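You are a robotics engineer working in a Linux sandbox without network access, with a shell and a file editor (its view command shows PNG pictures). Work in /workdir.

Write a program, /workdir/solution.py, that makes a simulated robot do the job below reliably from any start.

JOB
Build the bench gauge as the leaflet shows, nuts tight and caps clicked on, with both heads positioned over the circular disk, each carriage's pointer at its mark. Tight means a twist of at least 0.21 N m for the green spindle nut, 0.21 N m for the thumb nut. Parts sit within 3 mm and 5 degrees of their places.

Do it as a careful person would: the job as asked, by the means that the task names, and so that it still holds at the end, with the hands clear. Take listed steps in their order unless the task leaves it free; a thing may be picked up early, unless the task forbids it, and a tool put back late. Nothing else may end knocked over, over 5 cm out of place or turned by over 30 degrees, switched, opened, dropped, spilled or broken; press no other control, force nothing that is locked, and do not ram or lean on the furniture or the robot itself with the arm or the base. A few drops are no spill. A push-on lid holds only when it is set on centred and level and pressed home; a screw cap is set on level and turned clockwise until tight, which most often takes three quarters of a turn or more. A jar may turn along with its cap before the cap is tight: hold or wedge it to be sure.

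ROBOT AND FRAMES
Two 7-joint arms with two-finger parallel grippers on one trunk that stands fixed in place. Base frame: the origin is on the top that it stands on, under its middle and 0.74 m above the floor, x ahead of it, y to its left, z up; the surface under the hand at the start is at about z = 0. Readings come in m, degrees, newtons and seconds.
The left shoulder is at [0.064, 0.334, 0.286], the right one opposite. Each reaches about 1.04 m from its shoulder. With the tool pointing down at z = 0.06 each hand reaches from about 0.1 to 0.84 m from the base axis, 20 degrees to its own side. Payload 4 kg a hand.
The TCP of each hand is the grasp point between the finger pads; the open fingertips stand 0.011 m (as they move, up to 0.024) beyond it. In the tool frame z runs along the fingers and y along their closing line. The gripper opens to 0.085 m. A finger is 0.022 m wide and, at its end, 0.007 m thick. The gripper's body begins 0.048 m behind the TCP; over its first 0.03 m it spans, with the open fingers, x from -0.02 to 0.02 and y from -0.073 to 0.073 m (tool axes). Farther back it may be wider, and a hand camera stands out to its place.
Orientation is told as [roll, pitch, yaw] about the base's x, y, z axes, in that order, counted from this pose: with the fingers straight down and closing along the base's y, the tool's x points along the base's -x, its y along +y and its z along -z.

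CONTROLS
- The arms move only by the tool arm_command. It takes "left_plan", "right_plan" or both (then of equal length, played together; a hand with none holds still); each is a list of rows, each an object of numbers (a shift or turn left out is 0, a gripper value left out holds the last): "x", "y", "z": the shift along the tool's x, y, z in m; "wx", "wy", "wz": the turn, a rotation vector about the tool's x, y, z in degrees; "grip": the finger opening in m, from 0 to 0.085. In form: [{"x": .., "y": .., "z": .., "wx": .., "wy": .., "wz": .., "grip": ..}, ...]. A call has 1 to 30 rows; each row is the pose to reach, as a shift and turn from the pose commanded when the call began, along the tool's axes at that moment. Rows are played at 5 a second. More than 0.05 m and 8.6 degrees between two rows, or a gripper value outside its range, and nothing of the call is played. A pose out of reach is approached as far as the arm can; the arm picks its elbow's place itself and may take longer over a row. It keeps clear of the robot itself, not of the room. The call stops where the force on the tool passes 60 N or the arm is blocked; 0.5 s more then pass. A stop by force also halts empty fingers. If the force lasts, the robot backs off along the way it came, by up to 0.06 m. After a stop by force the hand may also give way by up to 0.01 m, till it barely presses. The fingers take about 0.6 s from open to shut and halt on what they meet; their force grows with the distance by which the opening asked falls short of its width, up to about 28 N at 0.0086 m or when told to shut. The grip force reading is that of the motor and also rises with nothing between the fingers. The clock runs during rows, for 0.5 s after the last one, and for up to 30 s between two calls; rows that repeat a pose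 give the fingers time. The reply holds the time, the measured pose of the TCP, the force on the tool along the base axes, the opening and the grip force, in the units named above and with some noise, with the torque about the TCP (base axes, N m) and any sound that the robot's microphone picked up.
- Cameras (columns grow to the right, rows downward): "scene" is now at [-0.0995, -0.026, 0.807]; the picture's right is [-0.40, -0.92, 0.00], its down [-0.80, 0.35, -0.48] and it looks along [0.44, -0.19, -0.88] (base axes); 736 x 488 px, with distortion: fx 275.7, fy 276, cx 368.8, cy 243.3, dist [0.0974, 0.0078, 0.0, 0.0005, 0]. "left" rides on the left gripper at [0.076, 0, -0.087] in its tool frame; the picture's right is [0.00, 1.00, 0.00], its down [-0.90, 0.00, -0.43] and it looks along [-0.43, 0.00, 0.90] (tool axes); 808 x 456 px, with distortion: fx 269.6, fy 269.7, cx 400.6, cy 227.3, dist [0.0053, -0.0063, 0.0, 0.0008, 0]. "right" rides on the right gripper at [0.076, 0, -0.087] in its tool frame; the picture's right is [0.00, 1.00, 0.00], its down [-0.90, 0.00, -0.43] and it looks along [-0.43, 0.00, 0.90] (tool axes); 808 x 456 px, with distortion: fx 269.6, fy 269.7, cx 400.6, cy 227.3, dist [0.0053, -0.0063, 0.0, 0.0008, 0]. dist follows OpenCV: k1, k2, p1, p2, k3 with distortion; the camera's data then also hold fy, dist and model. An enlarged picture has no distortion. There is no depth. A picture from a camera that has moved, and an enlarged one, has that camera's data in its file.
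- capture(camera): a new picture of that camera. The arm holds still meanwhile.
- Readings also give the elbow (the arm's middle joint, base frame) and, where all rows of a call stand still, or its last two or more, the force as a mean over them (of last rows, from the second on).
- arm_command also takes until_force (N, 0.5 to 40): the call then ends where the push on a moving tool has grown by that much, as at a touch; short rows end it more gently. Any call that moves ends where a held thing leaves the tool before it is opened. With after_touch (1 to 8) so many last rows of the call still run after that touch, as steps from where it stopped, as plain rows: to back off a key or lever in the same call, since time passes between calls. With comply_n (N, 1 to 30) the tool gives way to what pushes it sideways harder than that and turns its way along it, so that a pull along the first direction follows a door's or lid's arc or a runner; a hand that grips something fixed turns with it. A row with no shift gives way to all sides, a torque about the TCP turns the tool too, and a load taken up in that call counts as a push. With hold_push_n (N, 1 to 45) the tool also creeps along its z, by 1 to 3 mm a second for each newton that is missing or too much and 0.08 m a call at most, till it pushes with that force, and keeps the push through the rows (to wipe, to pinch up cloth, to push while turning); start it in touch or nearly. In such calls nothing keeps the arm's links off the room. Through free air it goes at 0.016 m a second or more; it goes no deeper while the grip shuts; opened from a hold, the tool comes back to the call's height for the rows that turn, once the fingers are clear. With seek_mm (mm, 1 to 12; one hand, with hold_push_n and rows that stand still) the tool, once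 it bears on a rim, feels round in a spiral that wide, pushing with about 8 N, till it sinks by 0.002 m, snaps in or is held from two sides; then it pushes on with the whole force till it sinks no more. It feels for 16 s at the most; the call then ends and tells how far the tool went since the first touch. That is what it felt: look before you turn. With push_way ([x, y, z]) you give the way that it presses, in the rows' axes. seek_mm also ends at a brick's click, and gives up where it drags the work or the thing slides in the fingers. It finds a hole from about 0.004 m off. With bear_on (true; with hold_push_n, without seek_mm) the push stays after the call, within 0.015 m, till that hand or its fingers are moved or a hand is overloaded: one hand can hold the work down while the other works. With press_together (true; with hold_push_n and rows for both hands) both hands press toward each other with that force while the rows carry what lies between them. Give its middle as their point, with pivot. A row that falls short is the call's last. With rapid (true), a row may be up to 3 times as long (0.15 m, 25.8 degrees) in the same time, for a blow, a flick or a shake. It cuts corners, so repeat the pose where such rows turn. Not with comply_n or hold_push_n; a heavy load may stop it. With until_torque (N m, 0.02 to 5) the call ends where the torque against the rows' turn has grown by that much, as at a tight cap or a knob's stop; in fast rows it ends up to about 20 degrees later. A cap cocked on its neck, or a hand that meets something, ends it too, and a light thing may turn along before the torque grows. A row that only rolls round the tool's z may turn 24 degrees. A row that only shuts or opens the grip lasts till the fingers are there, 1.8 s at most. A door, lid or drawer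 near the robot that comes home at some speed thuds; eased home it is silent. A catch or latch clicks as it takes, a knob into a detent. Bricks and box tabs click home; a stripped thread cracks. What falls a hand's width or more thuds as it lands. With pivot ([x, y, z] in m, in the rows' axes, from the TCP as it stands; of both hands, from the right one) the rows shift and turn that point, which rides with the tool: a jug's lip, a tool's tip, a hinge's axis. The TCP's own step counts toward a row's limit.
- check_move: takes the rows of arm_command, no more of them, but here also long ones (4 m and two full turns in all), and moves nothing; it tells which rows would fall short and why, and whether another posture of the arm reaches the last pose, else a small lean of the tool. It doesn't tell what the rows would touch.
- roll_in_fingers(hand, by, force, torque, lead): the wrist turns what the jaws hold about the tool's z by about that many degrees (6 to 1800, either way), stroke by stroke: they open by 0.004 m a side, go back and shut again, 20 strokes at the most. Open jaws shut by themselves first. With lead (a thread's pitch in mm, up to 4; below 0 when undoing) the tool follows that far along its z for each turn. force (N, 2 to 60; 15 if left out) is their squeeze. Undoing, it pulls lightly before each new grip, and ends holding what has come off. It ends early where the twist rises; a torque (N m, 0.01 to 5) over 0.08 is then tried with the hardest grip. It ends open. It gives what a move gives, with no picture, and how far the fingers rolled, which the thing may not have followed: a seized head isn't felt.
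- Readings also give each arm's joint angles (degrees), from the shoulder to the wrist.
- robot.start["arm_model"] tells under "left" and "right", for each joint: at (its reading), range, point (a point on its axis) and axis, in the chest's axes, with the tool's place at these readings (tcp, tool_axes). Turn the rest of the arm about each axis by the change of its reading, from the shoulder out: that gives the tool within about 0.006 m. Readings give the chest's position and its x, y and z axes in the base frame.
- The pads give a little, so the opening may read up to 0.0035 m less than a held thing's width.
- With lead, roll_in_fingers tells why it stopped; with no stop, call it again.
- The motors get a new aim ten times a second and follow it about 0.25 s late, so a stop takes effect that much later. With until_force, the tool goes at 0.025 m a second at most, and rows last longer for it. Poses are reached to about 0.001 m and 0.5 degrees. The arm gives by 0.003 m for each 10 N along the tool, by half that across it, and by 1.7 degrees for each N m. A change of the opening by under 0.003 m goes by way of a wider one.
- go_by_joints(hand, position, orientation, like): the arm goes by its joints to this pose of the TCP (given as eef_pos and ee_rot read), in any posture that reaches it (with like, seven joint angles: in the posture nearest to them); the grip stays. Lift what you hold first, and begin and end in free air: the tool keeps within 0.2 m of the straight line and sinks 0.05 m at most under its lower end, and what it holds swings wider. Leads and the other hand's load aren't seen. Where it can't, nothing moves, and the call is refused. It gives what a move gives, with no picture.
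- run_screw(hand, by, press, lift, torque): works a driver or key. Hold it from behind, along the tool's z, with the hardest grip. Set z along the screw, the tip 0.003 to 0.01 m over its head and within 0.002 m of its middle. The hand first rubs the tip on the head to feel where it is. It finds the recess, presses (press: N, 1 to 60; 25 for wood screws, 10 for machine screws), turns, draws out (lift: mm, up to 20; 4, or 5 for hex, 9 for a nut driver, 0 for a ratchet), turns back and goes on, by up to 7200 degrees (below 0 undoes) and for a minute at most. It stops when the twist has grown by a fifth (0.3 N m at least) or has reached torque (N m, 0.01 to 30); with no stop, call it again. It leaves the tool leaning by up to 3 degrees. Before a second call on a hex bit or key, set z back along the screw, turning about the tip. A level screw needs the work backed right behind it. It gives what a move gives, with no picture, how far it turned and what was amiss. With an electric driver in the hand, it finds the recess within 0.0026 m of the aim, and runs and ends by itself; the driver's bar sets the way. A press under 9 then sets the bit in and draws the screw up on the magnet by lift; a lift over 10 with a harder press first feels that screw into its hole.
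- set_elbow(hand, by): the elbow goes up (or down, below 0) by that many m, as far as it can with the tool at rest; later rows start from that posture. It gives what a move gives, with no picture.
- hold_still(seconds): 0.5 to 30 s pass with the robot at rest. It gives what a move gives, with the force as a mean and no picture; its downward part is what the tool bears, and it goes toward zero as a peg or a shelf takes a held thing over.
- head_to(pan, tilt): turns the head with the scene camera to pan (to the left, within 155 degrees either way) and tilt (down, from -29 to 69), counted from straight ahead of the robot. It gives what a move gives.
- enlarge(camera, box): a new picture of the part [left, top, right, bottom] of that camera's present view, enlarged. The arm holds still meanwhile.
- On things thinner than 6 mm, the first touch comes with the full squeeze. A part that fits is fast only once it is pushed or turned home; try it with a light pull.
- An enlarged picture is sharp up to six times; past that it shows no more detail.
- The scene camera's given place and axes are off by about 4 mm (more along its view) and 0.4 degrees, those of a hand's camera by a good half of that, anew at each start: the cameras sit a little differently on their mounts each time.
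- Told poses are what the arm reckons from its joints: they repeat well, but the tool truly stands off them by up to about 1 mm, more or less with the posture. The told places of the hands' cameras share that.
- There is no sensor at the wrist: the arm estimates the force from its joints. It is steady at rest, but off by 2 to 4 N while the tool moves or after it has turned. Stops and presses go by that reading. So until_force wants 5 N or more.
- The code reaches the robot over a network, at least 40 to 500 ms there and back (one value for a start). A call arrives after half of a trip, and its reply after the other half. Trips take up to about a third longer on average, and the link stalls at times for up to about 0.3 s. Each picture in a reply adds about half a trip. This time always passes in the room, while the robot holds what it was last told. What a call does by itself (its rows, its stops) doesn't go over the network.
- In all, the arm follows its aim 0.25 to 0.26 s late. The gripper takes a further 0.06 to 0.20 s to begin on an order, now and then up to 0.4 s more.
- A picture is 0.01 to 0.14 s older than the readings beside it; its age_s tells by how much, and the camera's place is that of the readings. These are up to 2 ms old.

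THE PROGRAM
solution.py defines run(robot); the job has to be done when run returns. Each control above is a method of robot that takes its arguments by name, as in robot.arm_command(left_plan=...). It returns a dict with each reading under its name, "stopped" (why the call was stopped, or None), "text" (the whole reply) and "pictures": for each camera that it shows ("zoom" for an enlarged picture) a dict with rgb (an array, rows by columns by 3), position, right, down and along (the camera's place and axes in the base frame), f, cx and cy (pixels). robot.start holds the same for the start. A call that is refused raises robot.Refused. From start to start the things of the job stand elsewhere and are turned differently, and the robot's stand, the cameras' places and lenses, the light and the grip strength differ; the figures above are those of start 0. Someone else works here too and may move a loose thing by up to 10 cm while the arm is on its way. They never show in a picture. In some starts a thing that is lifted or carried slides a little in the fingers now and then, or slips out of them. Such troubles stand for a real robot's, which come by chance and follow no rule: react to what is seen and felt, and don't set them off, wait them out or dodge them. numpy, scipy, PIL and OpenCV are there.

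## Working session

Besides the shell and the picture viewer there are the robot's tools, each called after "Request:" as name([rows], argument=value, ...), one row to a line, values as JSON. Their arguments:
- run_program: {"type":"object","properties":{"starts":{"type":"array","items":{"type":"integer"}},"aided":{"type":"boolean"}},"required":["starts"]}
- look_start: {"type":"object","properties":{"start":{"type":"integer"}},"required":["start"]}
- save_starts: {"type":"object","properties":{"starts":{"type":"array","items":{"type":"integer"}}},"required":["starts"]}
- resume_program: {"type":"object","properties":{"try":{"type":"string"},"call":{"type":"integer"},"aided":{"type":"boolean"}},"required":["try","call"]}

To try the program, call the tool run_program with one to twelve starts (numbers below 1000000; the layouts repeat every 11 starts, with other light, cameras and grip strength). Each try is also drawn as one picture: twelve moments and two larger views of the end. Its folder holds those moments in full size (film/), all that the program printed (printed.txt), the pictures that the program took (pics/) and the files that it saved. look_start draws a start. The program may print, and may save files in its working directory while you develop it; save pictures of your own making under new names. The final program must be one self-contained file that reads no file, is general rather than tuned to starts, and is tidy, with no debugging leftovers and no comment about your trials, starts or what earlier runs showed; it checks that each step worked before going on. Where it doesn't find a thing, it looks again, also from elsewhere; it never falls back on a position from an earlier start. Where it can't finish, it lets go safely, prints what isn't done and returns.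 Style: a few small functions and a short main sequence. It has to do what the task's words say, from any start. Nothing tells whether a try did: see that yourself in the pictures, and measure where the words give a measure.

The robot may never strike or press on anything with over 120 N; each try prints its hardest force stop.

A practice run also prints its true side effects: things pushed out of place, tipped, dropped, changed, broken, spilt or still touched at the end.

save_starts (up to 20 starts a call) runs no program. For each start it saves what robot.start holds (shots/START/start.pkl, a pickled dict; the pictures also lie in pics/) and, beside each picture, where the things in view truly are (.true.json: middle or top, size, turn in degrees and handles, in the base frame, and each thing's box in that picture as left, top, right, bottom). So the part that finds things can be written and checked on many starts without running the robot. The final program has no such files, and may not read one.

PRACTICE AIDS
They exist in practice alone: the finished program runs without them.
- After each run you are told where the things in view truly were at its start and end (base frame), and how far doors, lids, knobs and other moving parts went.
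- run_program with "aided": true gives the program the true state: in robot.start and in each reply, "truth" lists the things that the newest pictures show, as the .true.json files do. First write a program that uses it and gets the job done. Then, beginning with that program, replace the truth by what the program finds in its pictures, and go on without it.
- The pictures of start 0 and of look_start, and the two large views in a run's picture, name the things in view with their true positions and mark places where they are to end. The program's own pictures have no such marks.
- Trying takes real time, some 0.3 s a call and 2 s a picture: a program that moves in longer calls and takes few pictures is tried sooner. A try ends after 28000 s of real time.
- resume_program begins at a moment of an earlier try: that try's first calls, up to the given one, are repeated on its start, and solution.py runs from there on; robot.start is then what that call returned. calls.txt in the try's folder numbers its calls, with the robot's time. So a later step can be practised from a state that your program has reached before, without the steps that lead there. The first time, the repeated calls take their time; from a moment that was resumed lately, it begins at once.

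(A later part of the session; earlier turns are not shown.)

```bash
cd /workdir; ls; ls dev runs; cat dev/a_head.py dev/b_view.py
```

```text
C0.pkl
dev
geo.py
lst.py
mont.py
off.py
pics
runs
shots
solution.py
start0
tri.py
view
dev:
a_head.py
b_view.py
base0.py
c_arm.py
dbg.py
phys.py
phys2.py

runs:
002_start1
003_start0
004_start0
005_start0
006_start0
007_start0
007_start1
007_start3
007_start6
007_start9
008_start0
009_start0
010_start0
011_start0
012_start0
013_start0
"""Builds the bench gauge of the leaflet with two arms and their hand cameras."""
import itertools
from dataclasses import dataclass, field

import cv2
import numpy as np
from scipy.ndimage import map_coordinates
from scipy.optimize import least_squares, minimize
from scipy.spatial.transform import Rotation

MM = 0.001
UP = np.array([0.0, 0.0, 1.0])
DOWN = np.diag([-1.0, 1.0, -1.0])       # tool axes with the fingers straight down
OPEN = 0.085


class Failed(Exception):
    """A step that could not be done."""


def vec(*values):
    return np.array(values, float)


def unit(v):
    return v / np.linalg.norm(v)


def turn(axis, degrees):
    return Rotation.from_rotvec(np.radians(degrees) * np.asarray(axis, float)).as_matrix()


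def swing_between(a, b):
    """The rotation vector, in degrees and in a's axes, that takes axes a to axes b."""
    return Rotation.from_matrix(a.T @ b).as_rotvec(degrees=True)


def heading(degrees):
    return vec(np.cos(np.radians(degrees)), np.sin(np.radians(degrees)), 0)


def bearing(v):
    return float(np.degrees(np.arctan2(v[1], v[0])))


def wrap(angle, period=360.0):
    return (angle + period / 2) % period - period / 2


def apart(a, b):
    """Distance in plan view."""
    return float(np.hypot(a[0] - b[0], a[1] - b[1]))


def at_height(p, z):
    return vec(p[0], p[1], z)


def tool(yaw, lean=0.0, side=0.0):
    """Tool axes: yaw about the vertical; lean tips the hand's back away from its camera, side tips it sideways."""
    return turn(UP, yaw) @ turn((0, 1, 0), lean) @ turn((1, 0, 0), side) @ DOWN


def tip_reach(opening):
    """How far the fingertips stand beyond the TCP at an opening."""
    return 0.0572 * np.sqrt(1 - ((opening / 2 - 0.005) / 0.0572) ** 2) - 0.0322


# ---------------------------------------------------------------- pictures

class View:
    """An enlarged picture with its camera, corrected by the mount error that was calibrated."""

    def __init__(self, picture, fix=np.zeros(6)):
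        self.picture, self.rgb = picture, picture["rgb"]
        axes = np.array([picture["right"], picture["down"], picture["along"]], float).T
        self.origin = np.array(picture["position"], float) + axes @ fix[:3]
        self.axes = axes @ Rotation.from_rotvec(fix[3:]).as_matrix()
        self.f, self.middle = picture["f"], vec(picture["cx"], picture["cy"])
        self.fields = {}

    def pixel(self, points):
        local = (points - self.origin) @ self.axes
        return local[..., :2] / np.maximum(local[..., 2:], 1e-3) * self.f + self.middle

    def on_level(self, pixel, z):
        ray = self.axes @ np.append((pixel - self.middle) / self.f, 1)
        return self.origin + ray * (z - self.origin[2]) / ray[2]

    def shows(self, points, margin=2):
        uv = self.pixel(points)
        return np.all((uv >= margin) & (uv < np.array(self.rgb.shape[1::-1]) - margin), axis=-1)

    def colours(self, points):
        uv = self.pixel(points).reshape(-1, 2)
        return np.stack([map_coordinates(self.rgb[..., c], uv.T[::-1], output=float, order=1, mode="nearest")
                         for c in range(3)], -1)

    def plan(self, centre, half, step):
        """The picture redrawn as a plan of the level through centre, and that plan's grid of points."""
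        ticks = [np.arange(-round(h / step), round(h / step) + 1) * step for h in np.broadcast_to(half, 2)]
        grid = centre + np.stack([*np.meshgrid(*ticks), np.zeros((len(ticks[1]), len(ticks[0])))], -1)
        shrink = step * self.f / np.linalg.norm(centre - self.origin)
        source = cv2.GaussianBlur(self.rgb.astype(np.float32), (0, 0), max(0.4 * shrink, 0.3))
        uv = self.pixel(grid).astype(np.float32)
        return cv2.remap(source, uv, None, cv2.INTER_LINEAR, borderMode=cv2.BORDER_REPLICATE), grid

    def edges(self, blur):
        if blur not in self.fields:
            self.fields[blur] = edge_field(self.rgb, blur)
        return self.fields[blur]


def edge_field(rgb, blur):
    """Edges as (cos, sin) of twice their normal's angle; near 1 long on any clear edge, whatever its contrast."""
    image = cv2.GaussianBlur(np.log(rgb.astype(np.float32) + 12), (0, 0), blur)
    gx, gy = (cv2.Sobel(image, cv2.CV_32F, *order, scale=blur / 8) for order in ((1, 0), (0, 1)))
    doubled = np.stack([(gx * gx - gy * gy).sum(-1), (2 * gx * gy).sum(-1)], -1)
    power = np.linalg.norm(doubled, axis=-1)
    nearby = cv2.dilate(power, np.ones((2 * round(1.2 * blur) + 1,) * 2, np.uint8))
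    return doubled / (nearby + max(6 * float(np.median(power)), 1.5e-4))[..., None]


def circle(radius, z, centre=(0, 0), count=48):
    """An outline: rows of a point and the direction of the edge there."""
    a = np.linspace(0, 2 * np.pi, count, endpoint=False)
    return np.c_[centre[0] + radius * np.cos(a), centre[1] + radius * np.sin(a), np.full(count, z),
                 -np.sin(a), np.cos(a), np.zeros(count)]


def line(a, b, count=12):
    a, b = np.asarray(a, float), np.asarray(b, float)
    return np.c_[np.linspace(a, b, count + 2)[1:-1], np.tile(unit(b - a), (count, 1))]


def polygon(corners, z, count=12):
    return np.vstack([line((*a, z), (*b, z), count) for a, b in zip(corners, [*corners[1:], corners[0]])])


def moved(outline, position, axes):
    return np.c_[outline[:, :3] @ axes.T + position, outline[:, 3:] @ axes.T]


def agreement(view, outline, blur):
    """For each point of an outline, how well the picture has an edge there that runs its way (-1 to 1)."""
    uv = view.pixel(outline[:, :3])
    along = view.pixel(outline[:, :3] + 1e-4 * outline[:, 3:]) - uv
    twice = 2 * np.arctan2(along[:, 1], along[:, 0])
    cos, sin = (map_coordinates(view.edges(blur)[..., k], uv.T[::-1], order=1) for k in (0, 1))
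    return -cos * np.cos(twice) - sin * np.sin(twice)


def search(view, outline, centre, half, step, yaws=(0,), count=1):
    """The best places (score, position, yaw) for an upright outline whose foot is level with centre."""
    level = float(np.median(outline[:, 2]))
    size = int(np.abs(np.hypot(outline[:, 0], outline[:, 1])).max() / step) + 4
    image, grid = view.plan(centre + level * UP, np.asarray(half) + size * step, step)
    edges = edge_field(image, 1.0) * view.shows(grid)[..., None].astype(np.float32)
    best = np.full((grid.shape[0] - 2 * size, grid.shape[1] - 2 * size), -1.0)
    best_yaw = np.zeros_like(best)
    for yaw in yaws:
        turned = moved(outline, 0, turn(UP, yaw))
        ray = centre + level * UP - view.origin
        flat = turned[:, :2] + (level - turned[:, 2:3]) * ray[:2] / ray[2]
        cells = np.round(flat / step).astype(int) + size
        inside = np.all((cells >= 0) & (cells <= 2 * size), axis=1)
        twice = 2 * np.arctan2(turned[:, 4], turned[:, 3])
        template = np.zeros((2 * size + 1, 2 * size + 1, 2), np.float32)
        np.add.at(template, tuple(cells[inside].T[::-1]), -np.c_[np.cos(twice), np.sin(twice)][inside] / len(outline))
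        score = cv2.matchTemplate(edges, template, cv2.TM_CCORR)
        best_yaw[score > best] = yaw
        best = np.maximum(best, score)
    found = []
    for _ in range(count):
        row, col = np.unravel_index(best.argmax(), best.shape)
        found.append((float(best[row, col]), grid[row + size, col + size] - level * UP, float(best_yaw[row, col])))
        cv2.circle(best, (int(col), int(row)), max(size // 2, 3), -1.0, -1)
    return found


def refine(views, outline_at, steps, blurs=(3.0, 1.3)):
    """The parameters near zero at which outline_at(parameters, view) lies best on the edges, and its score."""
    x, steps = np.zeros(len(steps)), np.asarray(steps, float)
    for blur in blurs:
        def misfit(x):
            return -np.mean([agreement(view, outline_at(x * steps, view), blur).mean() for view in views])
        simplex = x + np.vstack([np.zeros(len(x)), np.eye(len(x))]) * blur / blurs[0]
        result = minimize(misfit, x, method="Nelder-Mead",
                          options=dict(initial_simplex=simplex, xatol=0.02, fatol=1e-3, maxfev=120 * len(x)))
        x = result.x
    return x * steps, -float(result.fun)


def locate(view, outline, centre, half, yaws=(0,)):
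    """Search and refine an upright outline: its score, position and yaw."""
    _, position, yaw = search(view, outline, centre, half, 0.5 * MM, yaws)[0]
    spin = 1.0 if len(yaws) > 1 else 0.0
    x, score = refine([view], lambda x, _: moved(outline, position + vec(x[0], x[1], 0), turn(UP, yaw + spin * x[-1])),
                      [0.5 * MM, 0.5 * MM, 1.0][:2 + int(spin)])
    return score, position + vec(x[0], x[1], 0), yaw + spin * x[-1]
```

```bash
cd /workdir; cat dev/c_arm.py dev/dbg.py off.py mont.py lst.py
```

```text
# ---------------------------------------------------------------- arms

CAMERA = vec(0.076, 0, -0.087)          # in the tool frame
CAMERA_AXES = np.array([[0, 1, 0], [-0.9026, 0, -0.4305], [-0.4305, 0, 0.9026]]).T
ROW_KEYS = ("x", "y", "z", "wx", "wy", "wz")


class Chain:
    """The joints of one arm, to tell postures beforehand."""

    def __init__(self, model, chest):
        self.at, self.limits = np.array(model["at"]), np.array(model["range"]).T
        self.points, self.directions = np.array(model["point"]) + chest, np.array(model["axis"])
        self.tcp, self.tool_axes = np.array(model["tcp"]) + chest, np.array(model["tool_axes"]).T

    def forward(self, angles):
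        """The TCP, the tool's axes, and each joint's place and direction."""
        spins = Rotation.from_rotvec(self.directions * np.radians(angles - self.at)[:, None]).as_matrix()
        axes, shift, places, directions = np.eye(3), np.zeros(3), [], []
        for point, direction, spin in zip(self.points, self.directions, spins):
            places.append(axes @ point + shift)
            directions.append(axes @ direction)
            axes, shift = axes @ spin, shift + axes @ (point - spin @ point)
        return axes @ self.tcp + shift, axes @ self.tool_axes, np.array(places), np.array(directions)

    def posture(self, position, axes, margin=6.0):
        """Joint angles for a pose with the elbow up, or None if that brings a joint near its end."""
        wrist = position - 0.31 * axes[:, 2] - self.points[1]
        if not 0.255 < np.linalg.norm(wrist) < 0.715:
            return None
        angles = vec(self.directions[0, 2] * bearing(wrist), 25, 0, 95, 0, 60, 0)
        free = [0, 1, 3, 4, 5, 6]
        for _ in range(25):
            tcp, now, places, directions = self.forward(angles)
            error = np.r_[position - tcp, 0.2 * Rotation.from_matrix(axes @ now.T).as_rotvec()]
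            if np.linalg.norm(error) < 0.3 * MM:
                angles = wrap(angles)
                return angles if np.all((angles > self.limits[0] + margin) & (angles < self.limits[1] - margin)) else None
            jacobian = np.c_[np.cross(directions, tcp - places), 0.2 * directions][free].T
            step = np.degrees(np.linalg.solve(jacobian.T @ jacobian + 1e-5 * np.eye(6), jacobian.T @ error))
            angles[free] += step * min(1, 40 / np.abs(step).max())
        return None


class Arm:
    """One arm with its gripper and camera; keeps the newest readings."""

    def __init__(self, robot, side):
        self.robot, self.side, self.reply = robot, side, robot.start
        self.lens = robot.start["pictures"][side]
        self.chain = Chain(robot.start["arm_model"][side], np.array(robot.start["chest position"]))
        self.shoulder = self.chain.points[1]
        self.fix = np.zeros(6)
        self.aim = self.position, self.axes     # the commanded pose, which rows count from

    def call(self, control, **arguments):
        reply = getattr(self.robot, control)(**arguments)
        if self.side + "_eef_pos" in reply:
            self.reply = reply
        return reply

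    def reading(self, name):
        return np.array(self.reply[f"{self.side}_{name}"], float)

    @property
    def position(self):
        return self.reading("eef_pos")

    @property
    def axes(self):
        return Rotation.from_euler("xyz", self.reading("ee_rot"), degrees=True).as_matrix() @ DOWN

    @property
    def width(self):
        return float(self.reading("grip_width"))

    def play(self, rows, **options):
        return self.call("arm_command", **{self.side + "_plan": rows}, **options)

    def row(self, position, axes):
        p0, r0 = self.aim
        return dict(zip(ROW_KEYS, map(float, (*(r0.T @ (position - p0)), *swing_between(r0, axes)))))

    def reaim(self, position=None, axes=None):
        """Pull the reckoned aim toward the readings: a little after a free move to a pose, else all the way."""
        if position is None or np.linalg.norm(self.position - position) > 3 * MM:
            self.aim = self.position, self.axes
        else:
            self.aim = position + 0.35 * (self.position - position), axes @ turn(swing_between(axes, self.axes), 0.35)

    def between(self, poses, step, swing):
        """Poses from here through the given ones, at most step and swing apart."""
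        dense, (p0, r0) = [], self.aim
        for p1, r1 in poses:
            spin = swing_between(r0, r1)
            n = max(1, int(np.ceil(max(np.linalg.norm(p1 - p0) / step, np.linalg.norm(spin) / swing))))
            dense += [(p0 + (p1 - p0) * k / n, r0 @ turn(spin, k / n)) for k in range(1, n + 1)]
            p0, r0 = p1, r1
        return dense

    def follow(self, poses, step=0.045, swing=8.0, grip=None, **options):
        """Go through the poses; False if the arm was stopped or fell short."""
        dense = self.between(poses, step, swing)
        for first in range(0, len(dense), 30):
            rows = [self.row(*pose) for pose in dense[first:first + 30]]
            if grip is not None:
                rows = [dict(row, grip=float(grip)) for row in rows]
            reply = self.play(rows, **options)
            if reply["stopped"] or "out of reach" in reply["text"]:
                self.reaim()
                return False
            self.reaim(*dense[first:first + 30][-1])
        return True

    def settle(self, position, axes):
        """Take out what is left of the pose error."""
        for _ in range(4):
            if apart(self.position, position) < 0.45 * MM:
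                break
            self.follow([(position, axes)])

    def grip(self, opening):
        self.play([{"grip": float(np.clip(opening, 0, OPEN))}])
        return self.width

    def enlarged(self, box):
        return View(self.call("enlarge", camera=self.side, box=[int(v) for v in box])["pictures"]["zoom"], self.fix)

    def look(self, point, span):
        """An enlarged picture, about span high, around a point."""
        local = CAMERA_AXES.T @ (self.axes.T @ (point - self.position) - CAMERA)
        frame = np.array(self.lens["rgb"].shape[1::-1])
        half = np.clip(span / 2 * self.lens["f"] / local[2], frame[1] / 12, frame[1] / 2) * frame / frame[1]
        middle = np.clip(local[:2] / local[2] * self.lens["f"] + (self.lens["cx"], self.lens["cy"]), half, frame - half)
        return self.enlarged((*(middle - half), *(middle + half)))


import pickle, time
def save(name, v):
    pickle.dump((v.picture, getattr(v,'fixused',None)), open(name + '.pkl', 'wb'))
def brief(arm, tag=''):
    r = arm.reply; s = arm.side
    extra = [l for l in r['text'].split('\n') if not l.startswith(('t:', 'left_', 'right_', 'chest', 'head pan')) and 'joints allow' not in l]
    print(tag, 't', r['t'], np.round(arm.position*1000,1), r[s+'_ee_rot'], 'F', r[s+'_wrist_force'], 'Tz', r[s+'_ft_torque'][2], 'w', r[s+'_grip_width'], r[s+'_grip_force'], r['stopped'] or '', extra or '', flush=True)
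np.set_printoptions(precision=4, suppress=True, linewidth=200)
import pickle,glob,sys,time
src=''.join(open(f).read() for f in sorted(glob.glob('/workdir/dev/[a-k]_*.py')))
exec(src)
np.set_printoptions(precision=4, suppress=True, linewidth=200)
def load(f,fix=None):
    p,fx=pickle.load(open(f,'rb'))
    return View(p,fix if fix is not None else (fx if fx is not None else np.zeros(6)))
def draw(v,outline,img=None,col=(255,0,255)):
    im=cv2.convertScaleAbs(v.rgb[:,:,::-1].copy(),alpha=min(2.5,235/np.percentile(v.rgb,99))) if img is None else img
    for u in v.pixel(outline[:,:3]): cv2.circle(im,(int(u[0]*16),int(u[1]*16)),16,col,-1,cv2.LINE_AA,4)
    return im
from mont import mont
import sys,cv2,numpy as np
def mont(files,out,cols=2,scale=1.0,gain=True):
    ims=[]
    for f in files:
        im=cv2.imread(f) if isinstance(f,str) else f
        if gain: im=cv2.convertScaleAbs(im,alpha=min(2.2,235/max(1,np.percentile(im,99))))
        c=np.zeros((456,808,3),np.uint8); 
        if im.shape[0]>456 or im.shape[1]>808:
            s=min(456/im.shape[0],808/im.shape[1]); im=cv2.resize(im,None,fx=s,fy=s,interpolation=cv2.INTER_AREA)
        c[:im.shape[0],:im.shape[1]]=im[:456,:808]
        if scale!=1: c=cv2.resize(c,None,fx=scale,fy=scale,interpolation=cv2.INTER_AREA)
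        if isinstance(f,str): cv2.putText(c,f.split('/')[-1][:-4],(3,14),0,0.5,(0,255,255),1)
        ims.append(c)
    while len(ims)%cols: ims.append(ims[0]*0)
    cv2.imwrite(out,np.vstack([np.hstack(ims[i:i+cols]) for i in range(0,len(ims),cols)]))
if __name__=='__main__':
    mont(sys.argv[3:],'view/m.png',int(sys.argv[1]),float(sys.argv[2]))
import json,sys
for s in range(int(sys.argv[1]),int(sys.argv[2])):
    th={}
    allt=[]
    for c in ['scene','right','left']:
        for t in json.load(open(f'shots/{s}/pics/000_{c}.true.json'))['things']:
            k=(t['name'],tuple(t['centre']))
            if k not in th: th[k]=t
    print('== start',s)
    for k,t in sorted(th.items()):
        print('  ',t['name'],t['centre'],t.get('size'),t.get('yaw'),t.get('tilt'),{a:b for a,b in t.items() if a not in('name','centre','size','yaw','tilt','box','foot_top_z')} or '')
```

```bash
cd /workdir; python lst.py 0 11 | cut -c1-150; cat dev/phys.py | head -150
```

```text
== start 0
   brass spacer ring [0.482, -0.213, 0.005] [0.048, 0.048, 0.01] 149.0 0 
   clamp collar [0.482, -0.028, 0.005] [0.032, 0.032, 0.01] -81.0 0 
   disk rest [0.25, -0.442, 0.009] [0.016, 0.016, 0.018] 99.0 0 
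   disk rest [0.276, -0.391, 0.009] [0.016, 0.016, 0.018] 25.0 0 
   disk rest [0.502, -0.308, 0.009] [0.016, 0.016, 0.018] -5.0 0 
   filter cap [0.446, -0.082, 0.011] [0.022, 0.022, 0.022] -32.0 0 
   green spindle nut [0.463, -0.134, 0.008] [0.033, 0.033, 0.015] -65.0 0 
   head bracket [0.253, -0.649, 0.006] [0.036, 0.117, 0.012] 51.0 0 
   lamp cap [0.454, -0.286, 0.011] [0.022, 0.022, 0.022] -76.0 0 
   red carriage [0.248, -0.305, 0.148] None None None {'handles': [[0.265, -0.305, 0.149]], 'moves': 'slides', 'axis': [0.0, 1.0, 0.0], 'now': 0.0, 's
   small arm head [0.228, 0.144, 0.055] [0.032, 0.032, 0.11] -18.0 0 
   small circular disk [0.389, 0.133, 0.01] [0.12, 0.12, 0.02] 87.0 0 
   small sensor head [0.212, 0.248, 0.049] [0.044, 0.044, 0.098] 138.0 0 
   small turntable [0.433, -0.516, 0.014] [0.124, 0.124, 0.028] -126.0 0 
   thumb nut [0.286, 0.134, 0.008] [0.03, 0.03, 0.015] 56.0 0 
   thumb nut [0.453, 0.233, 0.008] [0.03, 0.03, 0.015] -12.0 0 
== start 1
   blue carriage [0.248, -0.085, 0.148] None None None {'handles': [[0.265, -0.085, 0.149]], 'moves': 'slides', 'axis': [0.0, -1.0, 0.0], 'now': 0.0, 
   brass spacer ring [0.252, -0.538, 0.005] [0.048, 0.048, 0.01] 79.0 0 
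   clamp collar [0.307, -0.459, 0.005] [0.032, 0.032, 0.01] 112.0 0 
   disk rest [0.202, -0.684, 0.009] [0.016, 0.016, 0.018] -38.0 0 
   disk rest [0.33, -0.547, 0.009] [0.016, 0.016, 0.018] 55.0 0 
   disk rest [0.441, -0.52, 0.009] [0.016, 0.016, 0.018] 148.0 0 
   filter cap [0.483, -0.074, 0.011] [0.022, 0.022, 0.022] -83.0 0 
   green spindle nut [0.461, -0.192, 0.008] [0.033, 0.033, 0.015] -40.0 0 
   head bracket [0.416, -0.462, 0.006] [0.036, 0.117, 0.012] -78.0 0 
   lamp cap [0.472, -0.388, 0.011] [0.022, 0.022, 0.022] -108.0 0 
   small arm head [0.124, 0.09, 0.055] [0.032, 0.032, 0.11] -159.0 0 
   small circular disk [0.389, 0.11, 0.01] [0.12, 0.12, 0.02] 23.0 0 
   small sensor head [0.247, 0.256, 0.019] [0.044, 0.044, 0.098] 54.0 78 
   small turntable [0.367, -0.652, 0.014] [0.124, 0.124, 0.028] -7.0 0 
   thumb nut [0.258, 0.039, 0.008] [0.03, 0.03, 0.015] 44.0 0 
   thumb nut [0.327, 0.239, 0.008] [0.03, 0.03, 0.015] 67.0 0 
== start 2
   brass spacer ring [0.486, -0.348, 0.005] [0.048, 0.048, 0.01] 130.0 0 
   clamp collar [0.46, -0.256, 0.005] [0.032, 0.032, 0.01] -114.0 0 
   disk rest [0.152, -0.256, 0.009] [0.016, 0.016, 0.018] 136.0 0 
   disk rest [0.31, -0.532, 0.009] [0.016, 0.016, 0.018] 146.0 0 
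   filter cap [0.417, -0.179, 0.011] [0.022, 0.022, 0.022] -95.0 0 
   green spindle nut [0.483, -0.189, 0.008] [0.033, 0.033, 0.015] 63.0 0 
   head bracket [0.118, -0.606, 0.006] [0.036, 0.117, 0.012] 20.0 0 
   head bracket [0.352, -0.753, 0.006] [0.036, 0.117, 0.012] -9.0 0 
   lamp cap [0.461, -0.428, 0.011] [0.022, 0.022, 0.022] 62.0 0 
   red carriage [0.248, -0.405, 0.148] None None None {'handles': [[0.265, -0.405, 0.149]], 'moves': 'slides', 'axis': [0.0, 1.0, 0.0], 'now': 0.0, 's
   small arm head [0.103, 0.069, 0.055] [0.032, 0.032, 0.11] 170.0 0 
   small circular disk [0.405, 0.017, 0.01] [0.12, 0.12, 0.02] 67.0 0 
   small sensor head [0.175, 0.169, 0.049] [0.044, 0.044, 0.098] -20.0 0 
   small turntable [0.41, -0.57, 0.014] [0.124, 0.124, 0.028] 90.0 0 
   thumb nut [0.281, 0.001, 0.008] [0.03, 0.03, 0.015] 14.0 0 
   thumb nut [0.371, 0.143, 0.008] [0.03, 0.03, 0.015] -101.0 0 
== start 3
   brass spacer ring [0.43, -0.449, 0.005] [0.048, 0.048, 0.01] 11.0 0 
   clamp collar [0.442, -0.536, 0.005] [0.032, 0.032, 0.01] 69.0 0 
   disk rest [0.161, -0.638, 0.009] [0.016, 0.016, 0.018] 100.0 0 
   disk rest [0.174, -0.68, 0.009] [0.016, 0.016, 0.018] -133.0 0 
   disk rest [0.46, -0.156, 0.009] [0.016, 0.016, 0.018] 162.0 0 
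   filter cap [0.479, -0.057, 0.011] [0.022, 0.022, 0.022] -169.0 0 
   green spindle nut [0.495, -0.23, 0.008] [0.033, 0.033, 0.015] -10.0 0 
   head bracket [0.138, -0.385, 0.006] [0.036, 0.117, 0.012] -180.0 0 
   head bracket [0.191, -0.533, 0.006] [0.036, 0.117, 0.012] -17.0 0 
   lamp cap [0.463, -0.357, 0.011] [0.022, 0.022, 0.022] 161.0 0 
   small arm head [0.204, -0.003, 0.055] [0.032, 0.032, 0.11] 152.0 0 
   small circular disk [0.431, 0.069, 0.01] [0.12, 0.12, 0.02] -174.0 0 
   small sensor head [0.146, 0.121, 0.06] [0.044, 0.044, 0.098] 139.0 3 
   small turntable [0.332, -0.614, 0.014] [0.124, 0.124, 0.028] 13.0 0 
   thumb nut [0.271, 0.087, 0.008] [0.03, 0.03, 0.015] -129.0 0 
   thumb nut [0.296, 0.23, 0.008] [0.03, 0.03, 0.015] -141.0 0 
== start 4
   brass spacer ring [0.475, -0.363, 0.005] [0.048, 0.048, 0.01] 89.0 0 
   clamp collar [0.417, 0.0, 0.005] [0.032, 0.032, 0.01] 1.0 0 
   disk rest [0.242, -0.51, 0.009] [0.016, 0.016, 0.018] -74.0 0 
   disk rest [0.329, -0.601, 0.009] [0.016, 0.016, 0.018] -158.0 0 
   filter cap [0.46, -0.126, 0.011] [0.022, 0.022, 0.022] 46.0 0 
   green spindle nut [0.499, -0.179, 0.008] [0.033, 0.033, 0.015] 113.0 0 
   head bracket [0.072, -0.166, 0.006] [0.036, 0.117, 0.012] 60.0 0 
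   head bracket [0.423, -0.679, 0.006] [0.036, 0.117, 0.012] 119.0 0 
   lamp cap [0.449, -0.242, 0.011] [0.022, 0.022, 0.022] 45.0 0 
   red carriage [0.248, -0.355, 0.148] None None None {'handles': [[0.265, -0.355, 0.149]], 'moves': 'slides', 'axis': [0.0, 1.0, 0.0], 'now': 0.0, 's
   small arm head [0.2, 0.004, 0.055] [0.032, 0.032, 0.11] 176.0 0 
   small circular disk [0.421, 0.135, 0.01] [0.12, 0.12, 0.02] 151.0 0 
   small sensor head [0.124, 0.162, 0.049] [0.044, 0.044, 0.098] 14.0 0 
   small turntable [0.404, -0.488, 0.014] [0.124, 0.124, 0.028] 23.0 0 
   thumb nut [0.293, 0.122, 0.008] [0.03, 0.03, 0.015] 126.0 0 
   thumb nut [0.302, 0.008, 0.008] [0.03, 0.03, 0.015] -81.0 0 
== start 5
   brass spacer ring [0.439, -0.339, 0.005] [0.048, 0.048, 0.01] -160.0 0 
   clamp collar [0.433, -0.024, 0.005] [0.032, 0.032, 0.01] 26.0 0 
   disk rest [0.083, -0.247, 0.009] [0.016, 0.016, 0.018] -9.0 0 
   disk rest [0.166, -0.483, 0.009] [0.016, 0.016, 0.018] -113.0 0 
   disk rest [0.344, -0.598, 0.009] [0.016, 0.016, 0.018] -152.0 0 
   filter cap [0.482, -0.151, 0.011] [0.022, 0.022, 0.022] 93.0 0 
   green spindle nut [0.492, -0.212, 0.008] [0.033, 0.033, 0.015] -7.0 0 
   head bracket [0.114, -0.111, 0.006] [0.036, 0.117, 0.012] -105.0 0 
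   head bracket [0.225, -0.636, 0.006] [0.036, 0.117, 0.012] 179.0 0 
   lamp cap [0.46, -0.272, 0.011] [0.022, 0.022, 0.022] 155.0 0 
   small arm head [0.225, 0.014, 0.055] [0.032, 0.032, 0.11] -162.0 0 
   small circular disk [0.413, 0.12, 0.01] [0.12, 0.12, 0.02] 84.0 0 
   small sensor head [0.123, 0.112, 0.049] [0.044, 0.044, 0.098] 30.0 0 
   small turntable [0.409, -0.494, 0.014] [0.124, 0.124, 0.028] -95.0 0 
   thumb nut [0.3, 0.153, 0.008] [0.03, 0.03, 0.015] 50.0 0 
   thumb nut [0.314, 0.015, 0.008] [0.03, 0.03, 0.015] -5.0 0 
== start 6
   brass spacer ring [0.481, -0.347, 0.005] [0.048, 0.048, 0.01] 4.0 0 
   clamp collar [0.498, -0.458, 0.005] [0.032, 0.032, 0.01] -98.0 0 
   disk rest [0.096, -0.241, 0.009] [0.016, 0.016, 0.018] -19.0 0 
   disk rest [0.274, -0.707, 0.009] [0.016, 0.016, 0.018] 174.0 0 
   filter cap [0.465, -0.09, 0.011] [0.022, 0.022, 0.022] 97.0 0 
   green spindle nut [0.467, -0.161, 0.008] [0.033, 0.033, 0.015] 137.0 0 
   head bracket [0.098, -0.142, 0.006] [0.036, 0.117, 0.012] -27.0 0 
   head bracket [0.23, -0.518, 0.006] [0.036, 0.117, 0.012] -178.0 0 
   lamp cap [0.48, -0.239, 0.011] [0.022, 0.022, 0.022] -27.0 0 
   red carriage [0.248, -0.355, 0.148] None None None {'handles': [[0.265, -0.355, 0.149]], 'moves': 'slides', 'axis': [0.0, 1.0, 0.0], 'now': 0.0, 's
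   small arm head [0.223, 0.079, 0.067] [0.032, 0.032, 0.11] 177.0 2 
   small circular disk [0.442, 0.019, 0.01] [0.12, 0.12, 0.02] 86.0 0 
   small sensor head [0.188, 0.219, 0.049] [0.044, 0.044, 0.098] -126.0 0 
   small turntable [0.37, -0.581, 0.014] [0.124, 0.124, 0.028] 51.0 0 
   thumb nut [0.265, 0.021, 0.008] [0.03, 0.03, 0.015] -104.0 0 
   thumb nut [0.329, 0.183, 0.008] [0.03, 0.03, 0.015] 111.0 0 
== start 7
   brass spacer ring [0.476, -0.328, 0.005] [0.048, 0.048, 0.01] 91.0 0 
   clamp collar [0.439, -0.473, 0.005] [0.032, 0.032, 0.01] -10.0 0 
   disk rest [0.149, -0.649, 0.009] [0.016, 0.016, 0.018] 18.0 0 
   disk rest [0.263, -0.476, 0.009] [0.016, 0.016, 0.018] 13.0 0 
   disk rest [0.302, -0.478, 0.009] [0.016, 0.016, 0.018] -96.0 0 
   filter cap [0.435, -0.089, 0.011] [0.022, 0.022, 0.022] 150.0 0 
   green spindle nut [0.467, -0.149, 0.008] [0.033, 0.033, 0.015] -46.0 0 
   head bracket [0.004, -0.22, 0.006] [0.036, 0.117, 0.012] -85.0 0 
   head bracket [0.186, -0.564, 0.006] [0.036, 0.117, 0.012] -86.0 0 
   lamp cap [0.447, -0.414, 0.011] [0.022, 0.022, 0.022] 64.0 0 
   small arm head [0.113, 0.133, 0.055] [0.032, 0.032, 0.11] 67.0 0 
   small circular disk [0.382, 0.075, 0.01] [0.12, 0.12, 0.02] -55.0 0 
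   small sensor head [0.104, 0.191, 0.049] [0.044, 0.044, 0.098] -7.0 0 
   small turntable [0.395, -0.594, 0.014] [0.124, 0.124, 0.028] 42.0 0 
   thumb nut [0.234, 0.19, 0.008] [0.03, 0.03, 0.015] -159.0 0 
   thumb nut [0.25, 0.024, 0.008] [0.03, 0.03, 0.015] -139.0 0 
== start 8
   brass spacer ring [0.246, -0.486, 0.005] [0.048, 0.048, 0.01] 6.0 0 
   clamp collar [0.453, -0.151, 0.005] [0.032, 0.032, 0.01] 135.0 0 
   disk rest [0.222, -0.693, 0.009] [0.016, 0.016, 0.018] -95.0 0 
   disk rest [0.37, -0.68, 0.009] [0.016, 0.016, 0.018] 68.0 0 
   filter cap [0.457, -0.078, 0.011] [0.022, 0.022, 0.022] -155.0 0 
   green spindle nut [0.45, -0.25, 0.008] [0.033, 0.033, 0.015] -162.0 0 
   head bracket [0.131, -0.166, 0.006] [0.036, 0.117, 0.012] -6.0 0 
   head bracket [0.203, -0.591, 0.006] [0.036, 0.117, 0.012] 74.0 0 
   lamp cap [0.439, -0.304, 0.011] [0.022, 0.022, 0.022] -137.0 0 
   red carriage [0.248, -0.355, 0.148] None None None {'handles': [[0.265, -0.355, 0.149]], 'moves': 'slides', 'axis': [0.0, 1.0, 0.0], 'now': 0.0, 's
   small arm head [0.114, 0.017, 0.055] [0.032, 0.032, 0.11] -100.0 0 
   small circular disk [0.365, 0.069, 0.01] [0.12, 0.12, 0.02] 107.0 0 
   small sensor head [0.112, 0.157, 0.049] [0.044, 0.044, 0.098] -112.0 0 
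   small turntable [0.392, -0.506, 0.014] [0.124, 0.124, 0.028] 96.0 0 
   thumb nut [0.152, -0.042, 0.008] [0.03, 0.03, 0.015] -175.0 0 
   thumb nut [0.253, 0.129, 0.008] [0.03, 0.03, 0.015] 125.0 0 
== start 9
   blue carriage [0.248, -0.085, 0.148] None None None {'handles': [[0.265, -0.085, 0.149]], 'moves': 'slides', 'axis': [0.0, -1.0, 0.0], 'now': 0.0, 
   brass spacer ring [0.472, -0.313, 0.005] [0.048, 0.048, 0.01] 79.0 0 
   clamp collar [0.49, -0.248, 0.005] [0.032, 0.032, 0.01] 77.0 0 
   disk rest [0.145, -0.262, 0.009] [0.016, 0.016, 0.018] -124.0 0 
   filter cap [0.492, -0.181, 0.011] [0.022, 0.022, 0.022] 148.0 0 
   green spindle nut [0.44, -0.076, 0.008] [0.033, 0.033, 0.015] 71.0 0 
   head bracket [0.281, -0.51, 0.006] [0.036, 0.117, 0.012] -173.0 0 
   lamp cap [0.372, -0.482, 0.011] [0.022, 0.022, 0.022] -32.0 0 
   red carriage [0.248, -0.355, 0.148] None None None {'handles': [[0.265, -0.355, 0.149]], 'moves': 'slides', 'axis': [0.0, 1.0, 0.0], 'now': 0.0, 's
   small arm head [0.144, 0.062, 0.066] [0.032, 0.032, 0.11] 142.0 5 
   small circular disk [0.429, 0.064, 0.01] [0.12, 0.12, 0.02] -105.0 0 
   small sensor head [0.22, 0.187, 0.049] [0.044, 0.044, 0.098] 176.0 0 
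   small turntable [0.41, -0.613, 0.014] [0.124, 0.124, 0.028] 51.0 0 
   thumb nut [0.269, 0.068, 0.008] [0.03, 0.03, 0.015] -82.0 0 
   thumb nut [0.321, 0.051, 0.008] [0.03, 0.03, 0.015] -79.0 0 
== start 10
   blue carriage [0.248, -0.085, 0.148] None None None {'handles': [[0.265, -0.085, 0.149]], 'moves': 'slides', 'axis': [0.0, -1.0, 0.0], 'now': 0.0, 
   brass spacer ring [0.458, -0.305, 0.005] [0.048, 0.048, 0.01] 90.0 0 
   clamp collar [0.478, -0.23, 0.005] [0.032, 0.032, 0.01] 67.0 0 
   disk rest [0.24, -0.553, 0.009] [0.016, 0.016, 0.018] -49.0 0 
   disk rest [0.246, -0.501, 0.009] [0.016, 0.016, 0.018] 149.0 0 
   disk rest [0.503, -0.42, 0.009] [0.016, 0.016, 0.018] 94.0 0 
   filter cap [0.473, -0.054, 0.011] [0.022, 0.022, 0.022] 101.0 0 
   green spindle nut [0.461, -0.11, 0.008] [0.033, 0.033, 0.015] -148.0 0 
   head bracket [0.284, -0.665, 0.006] [0.036, 0.117, 0.012] -24.0 0 
   lamp cap [0.349, -0.447, 0.011] [0.022, 0.022, 0.022] -63.0 0 
   small arm head [0.13, 0.125, 0.055] [0.032, 0.032, 0.11] 9.0 0 
   small circular disk [0.407, 0.097, 0.01] [0.12, 0.12, 0.02] -48.0 0 
   small sensor head [0.201, 0.239, 0.049] [0.044, 0.044, 0.098] -49.0 0 
   small turntable [0.425, -0.564, 0.014] [0.124, 0.124, 0.028] -151.0 0 
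   thumb nut [0.146, -0.127, 0.008] [0.03, 0.03, 0.015] 68.0 0 
   thumb nut [0.275, 0.172, 0.008] [0.03, 0.03, 0.015] 91.0 0 
def ring2(ro,ri,z): return np.vstack([circle(ro*MM,z*MM),circle(ri*MM,z*MM,count=24)])
TRI=[(0.016*np.cos(a),0.016*np.sin(a)) for a in np.radians([0,120,240])]
BR=np.vstack([polygon([(-.0585,-.018),(.0585,-.018),(.0585,.018),(-.0585,.018)],0.012),circle(.0115,.012,(.0408,0),24),circle(.0035,.012,(-.0061,0),16),circle(.0046,.012,(-.0347,0),16)])
K={'brass spacer ring':(48,2,ring2(23.5,14.5,10)),'small turntable':(43.5,12,np.vstack([circle(.021,.028),polygon(TRI,.028)])),
'disk rest':(16,6,circle(.0072,.018)),'small circular disk':(32,8,ring2(15.5,5,20)),'clamp collar':(32,2,ring2(15.5,5,10)),
'green spindle nut':(33,4,ring2(16,5,15)),'thumb nut':(30,4,ring2(14.5,5,15)),'head bracket':(36,2,BR),
'small sensor head':(44,64,circle(.021,.088)),'small arm head':(32,74,circle(.0155,.100)),'lamp cap':(22,6,circle(.0102,.022)),'filter cap':(22,6,circle(.0102,.022))}
def yawof(A): return (bearing(-A.axes[:,0]) - bearing(A.position-A.shoulder))%360+bearing(A.position-A.shoulder)
def travel(A,p,yaw,z=0.27,fast=True,grip=None):
    y0=yawof(A); p0=A.aim[0]; z=max(z,p[2])
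    n=int(abs(yaw-y0)//90)+1
    poses=[(at_height(p0,max(z,p0[2])),tool(y0))]+[(at_height(p0+(p-p0)*k/n,z),tool(y0+(yaw-y0)*k/n)) for k in range(1,n+1)]+[(p,tool(yaw))]
    ok=A.follow(poses,0.12,22,rapid=True,grip=grip) if fast else A.follow(poses)
    if not ok: brief(A,'TRAVEL FAILED')
N=[0]
def pick(A,name,c,yaw=180,gyaw=None):
    d,tips,out=K[name]; c=at_height(c,0)
    z=tips*MM+tip_reach(d*MM)
    travel(A,at_height(c,z+0.09),yaw,grip=min(OPEN,(d+30)*MM)); A.play([{}])
    v=A.look(c+out[0,2]*UP,0.15 if d in(36,43.5) else 0.07); N[0]+=1; save(f'{N[0]:02d}_{name[-6:]}',v)
    yaws=range(0,360,4) if d==36 else range(0,120,4) if d==43.5 else (0,)
    s,p,a=locate(v,out,c,0.01,yaws); print('PICK',name,round(s,2),(p-c)*1000,round(a,1))
    if gyaw: yaw=gyaw(a)
    A.follow([(at_height(p,z+0.05),tool(yaw)),(at_height(p,z),tool(yaw))],0.03,grip=min(OPEN,(d+14)*MM)); A.settle(at_height(p,z),tool(yaw))
    A.grip(0); brief(A,'gripped')
    off=A.axes.T@(p-A.position); off[1]=0; print('off',off*1000)
    A.follow([(at_height(p,z+0.04),tool(yaw))]); brief(A,'lifted')
    return off,yaw,a
def place(A,off,seat,top,yaw,force=8,z=0.27):
    R=tool(yaw); hover=at_height(seat,top+0.004)-R@off
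    travel(A,hover+0.02*UP,yaw,z,fast=False); A.follow([(hover,R)],0.01); A.settle(hover,R); brief(A,'hover'); print('err',(A.position-hover)*1000)
    N[0]+=1; save(f'{N[0]:02d}_held',A.look(A.position+R@off+0.005*UP,0.08))
    A.follow([(seat-R@off-0.003*UP,R)],0.004,until_force=force); A.reply['stopped']=bool(A.reply['stopped']); A.reply['text']=''; brief(A,'down'); print('  foot z',(A.position+R@off)[2]*1000,'seat',seat[2]*1000)
def release(A):
    A.grip(A.width+0.012); A.follow([(A.aim[0]+0.05*UP,A.aim[1])])
def screw(A,lead):
    for i in range(5):
        r=A.call('roll_in_fingers',hand=A.side,by=1800,force=15,torque=0.3,lead=lead); brief(A,'roll')
        if 'twist' in r['text'] or 'tight' in r['text']: break
    A.reaim()
def run(robot):
    t0=time.time()
    L,R=Arm(robot,'left'),Arm(robot,'right')
    T={}
    for t in robot.start['truth']: T.setdefault(t['name'],[]).append(vec(*t['centre']))
    R.fix=vec(-0.15,1.53,-4.05,0.875,-7.04,-0.19)*1e-3; L.fix=vec(.84,-.19,-3.39,-.43,2.785,.73)*1e-3
    SR=vec(0.3237,-0.1695,0); SL=vec(0.3247,-0.1702,0)
    parkL=lambda: travel(L,vec(0.35,0.25,0.3),180); parkR=lambda: travel(R,vec(0.35,-0.55,0.3),180)
    parkL()
    off,y,a=pick(R,'brass spacer ring',T['brass spacer ring'][0]); place(R,off,SR+0.038*UP,0.118,180); release(R)
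    off,y,a=pick(R,'small turntable',T['small turntable'][0],gyaw=lambda a:180+wrap(a-180,120)); place(R,off,SR+0.048*UP,0.118,180); release(R)
    for c,ang in zip(T['disk rest'],(180,60,300)):
        off,y,a=pick(R,'disk rest',c); place(R,off,SR+0.0485*heading(ang)+0.056*UP,0.067,180 if ang==180 else ang%180+ (180 if ang==60 else 0) ); release(R)
    travel(R,SR+0.2*UP,180,grip=OPEN); save('rests',R.look(SR+0.06*UP,0.14))
    parkR()
    off,y,a=pick(L,'small circular disk',T['small circular disk'][0]); place(L,off,SL+0.076*UP,0.118,180); release(L)
    off,y,a=pick(L,'clamp collar',T['clamp collar'][0]); place(L,off,SL+0.096*UP,0.118,180); release(L)
    off,y,a=pick(L,'green spindle nut',T['green spindle nut'][0]); place(L,off,SL+0.106*UP,0.118,180,6)
    screw(L,1.25); release(L)
    travel(L,SL+0.2*UP,180,grip=OPEN); save('nut',L.look(SL+0.1*UP,0.14))
    print(time.time()-t0)
```

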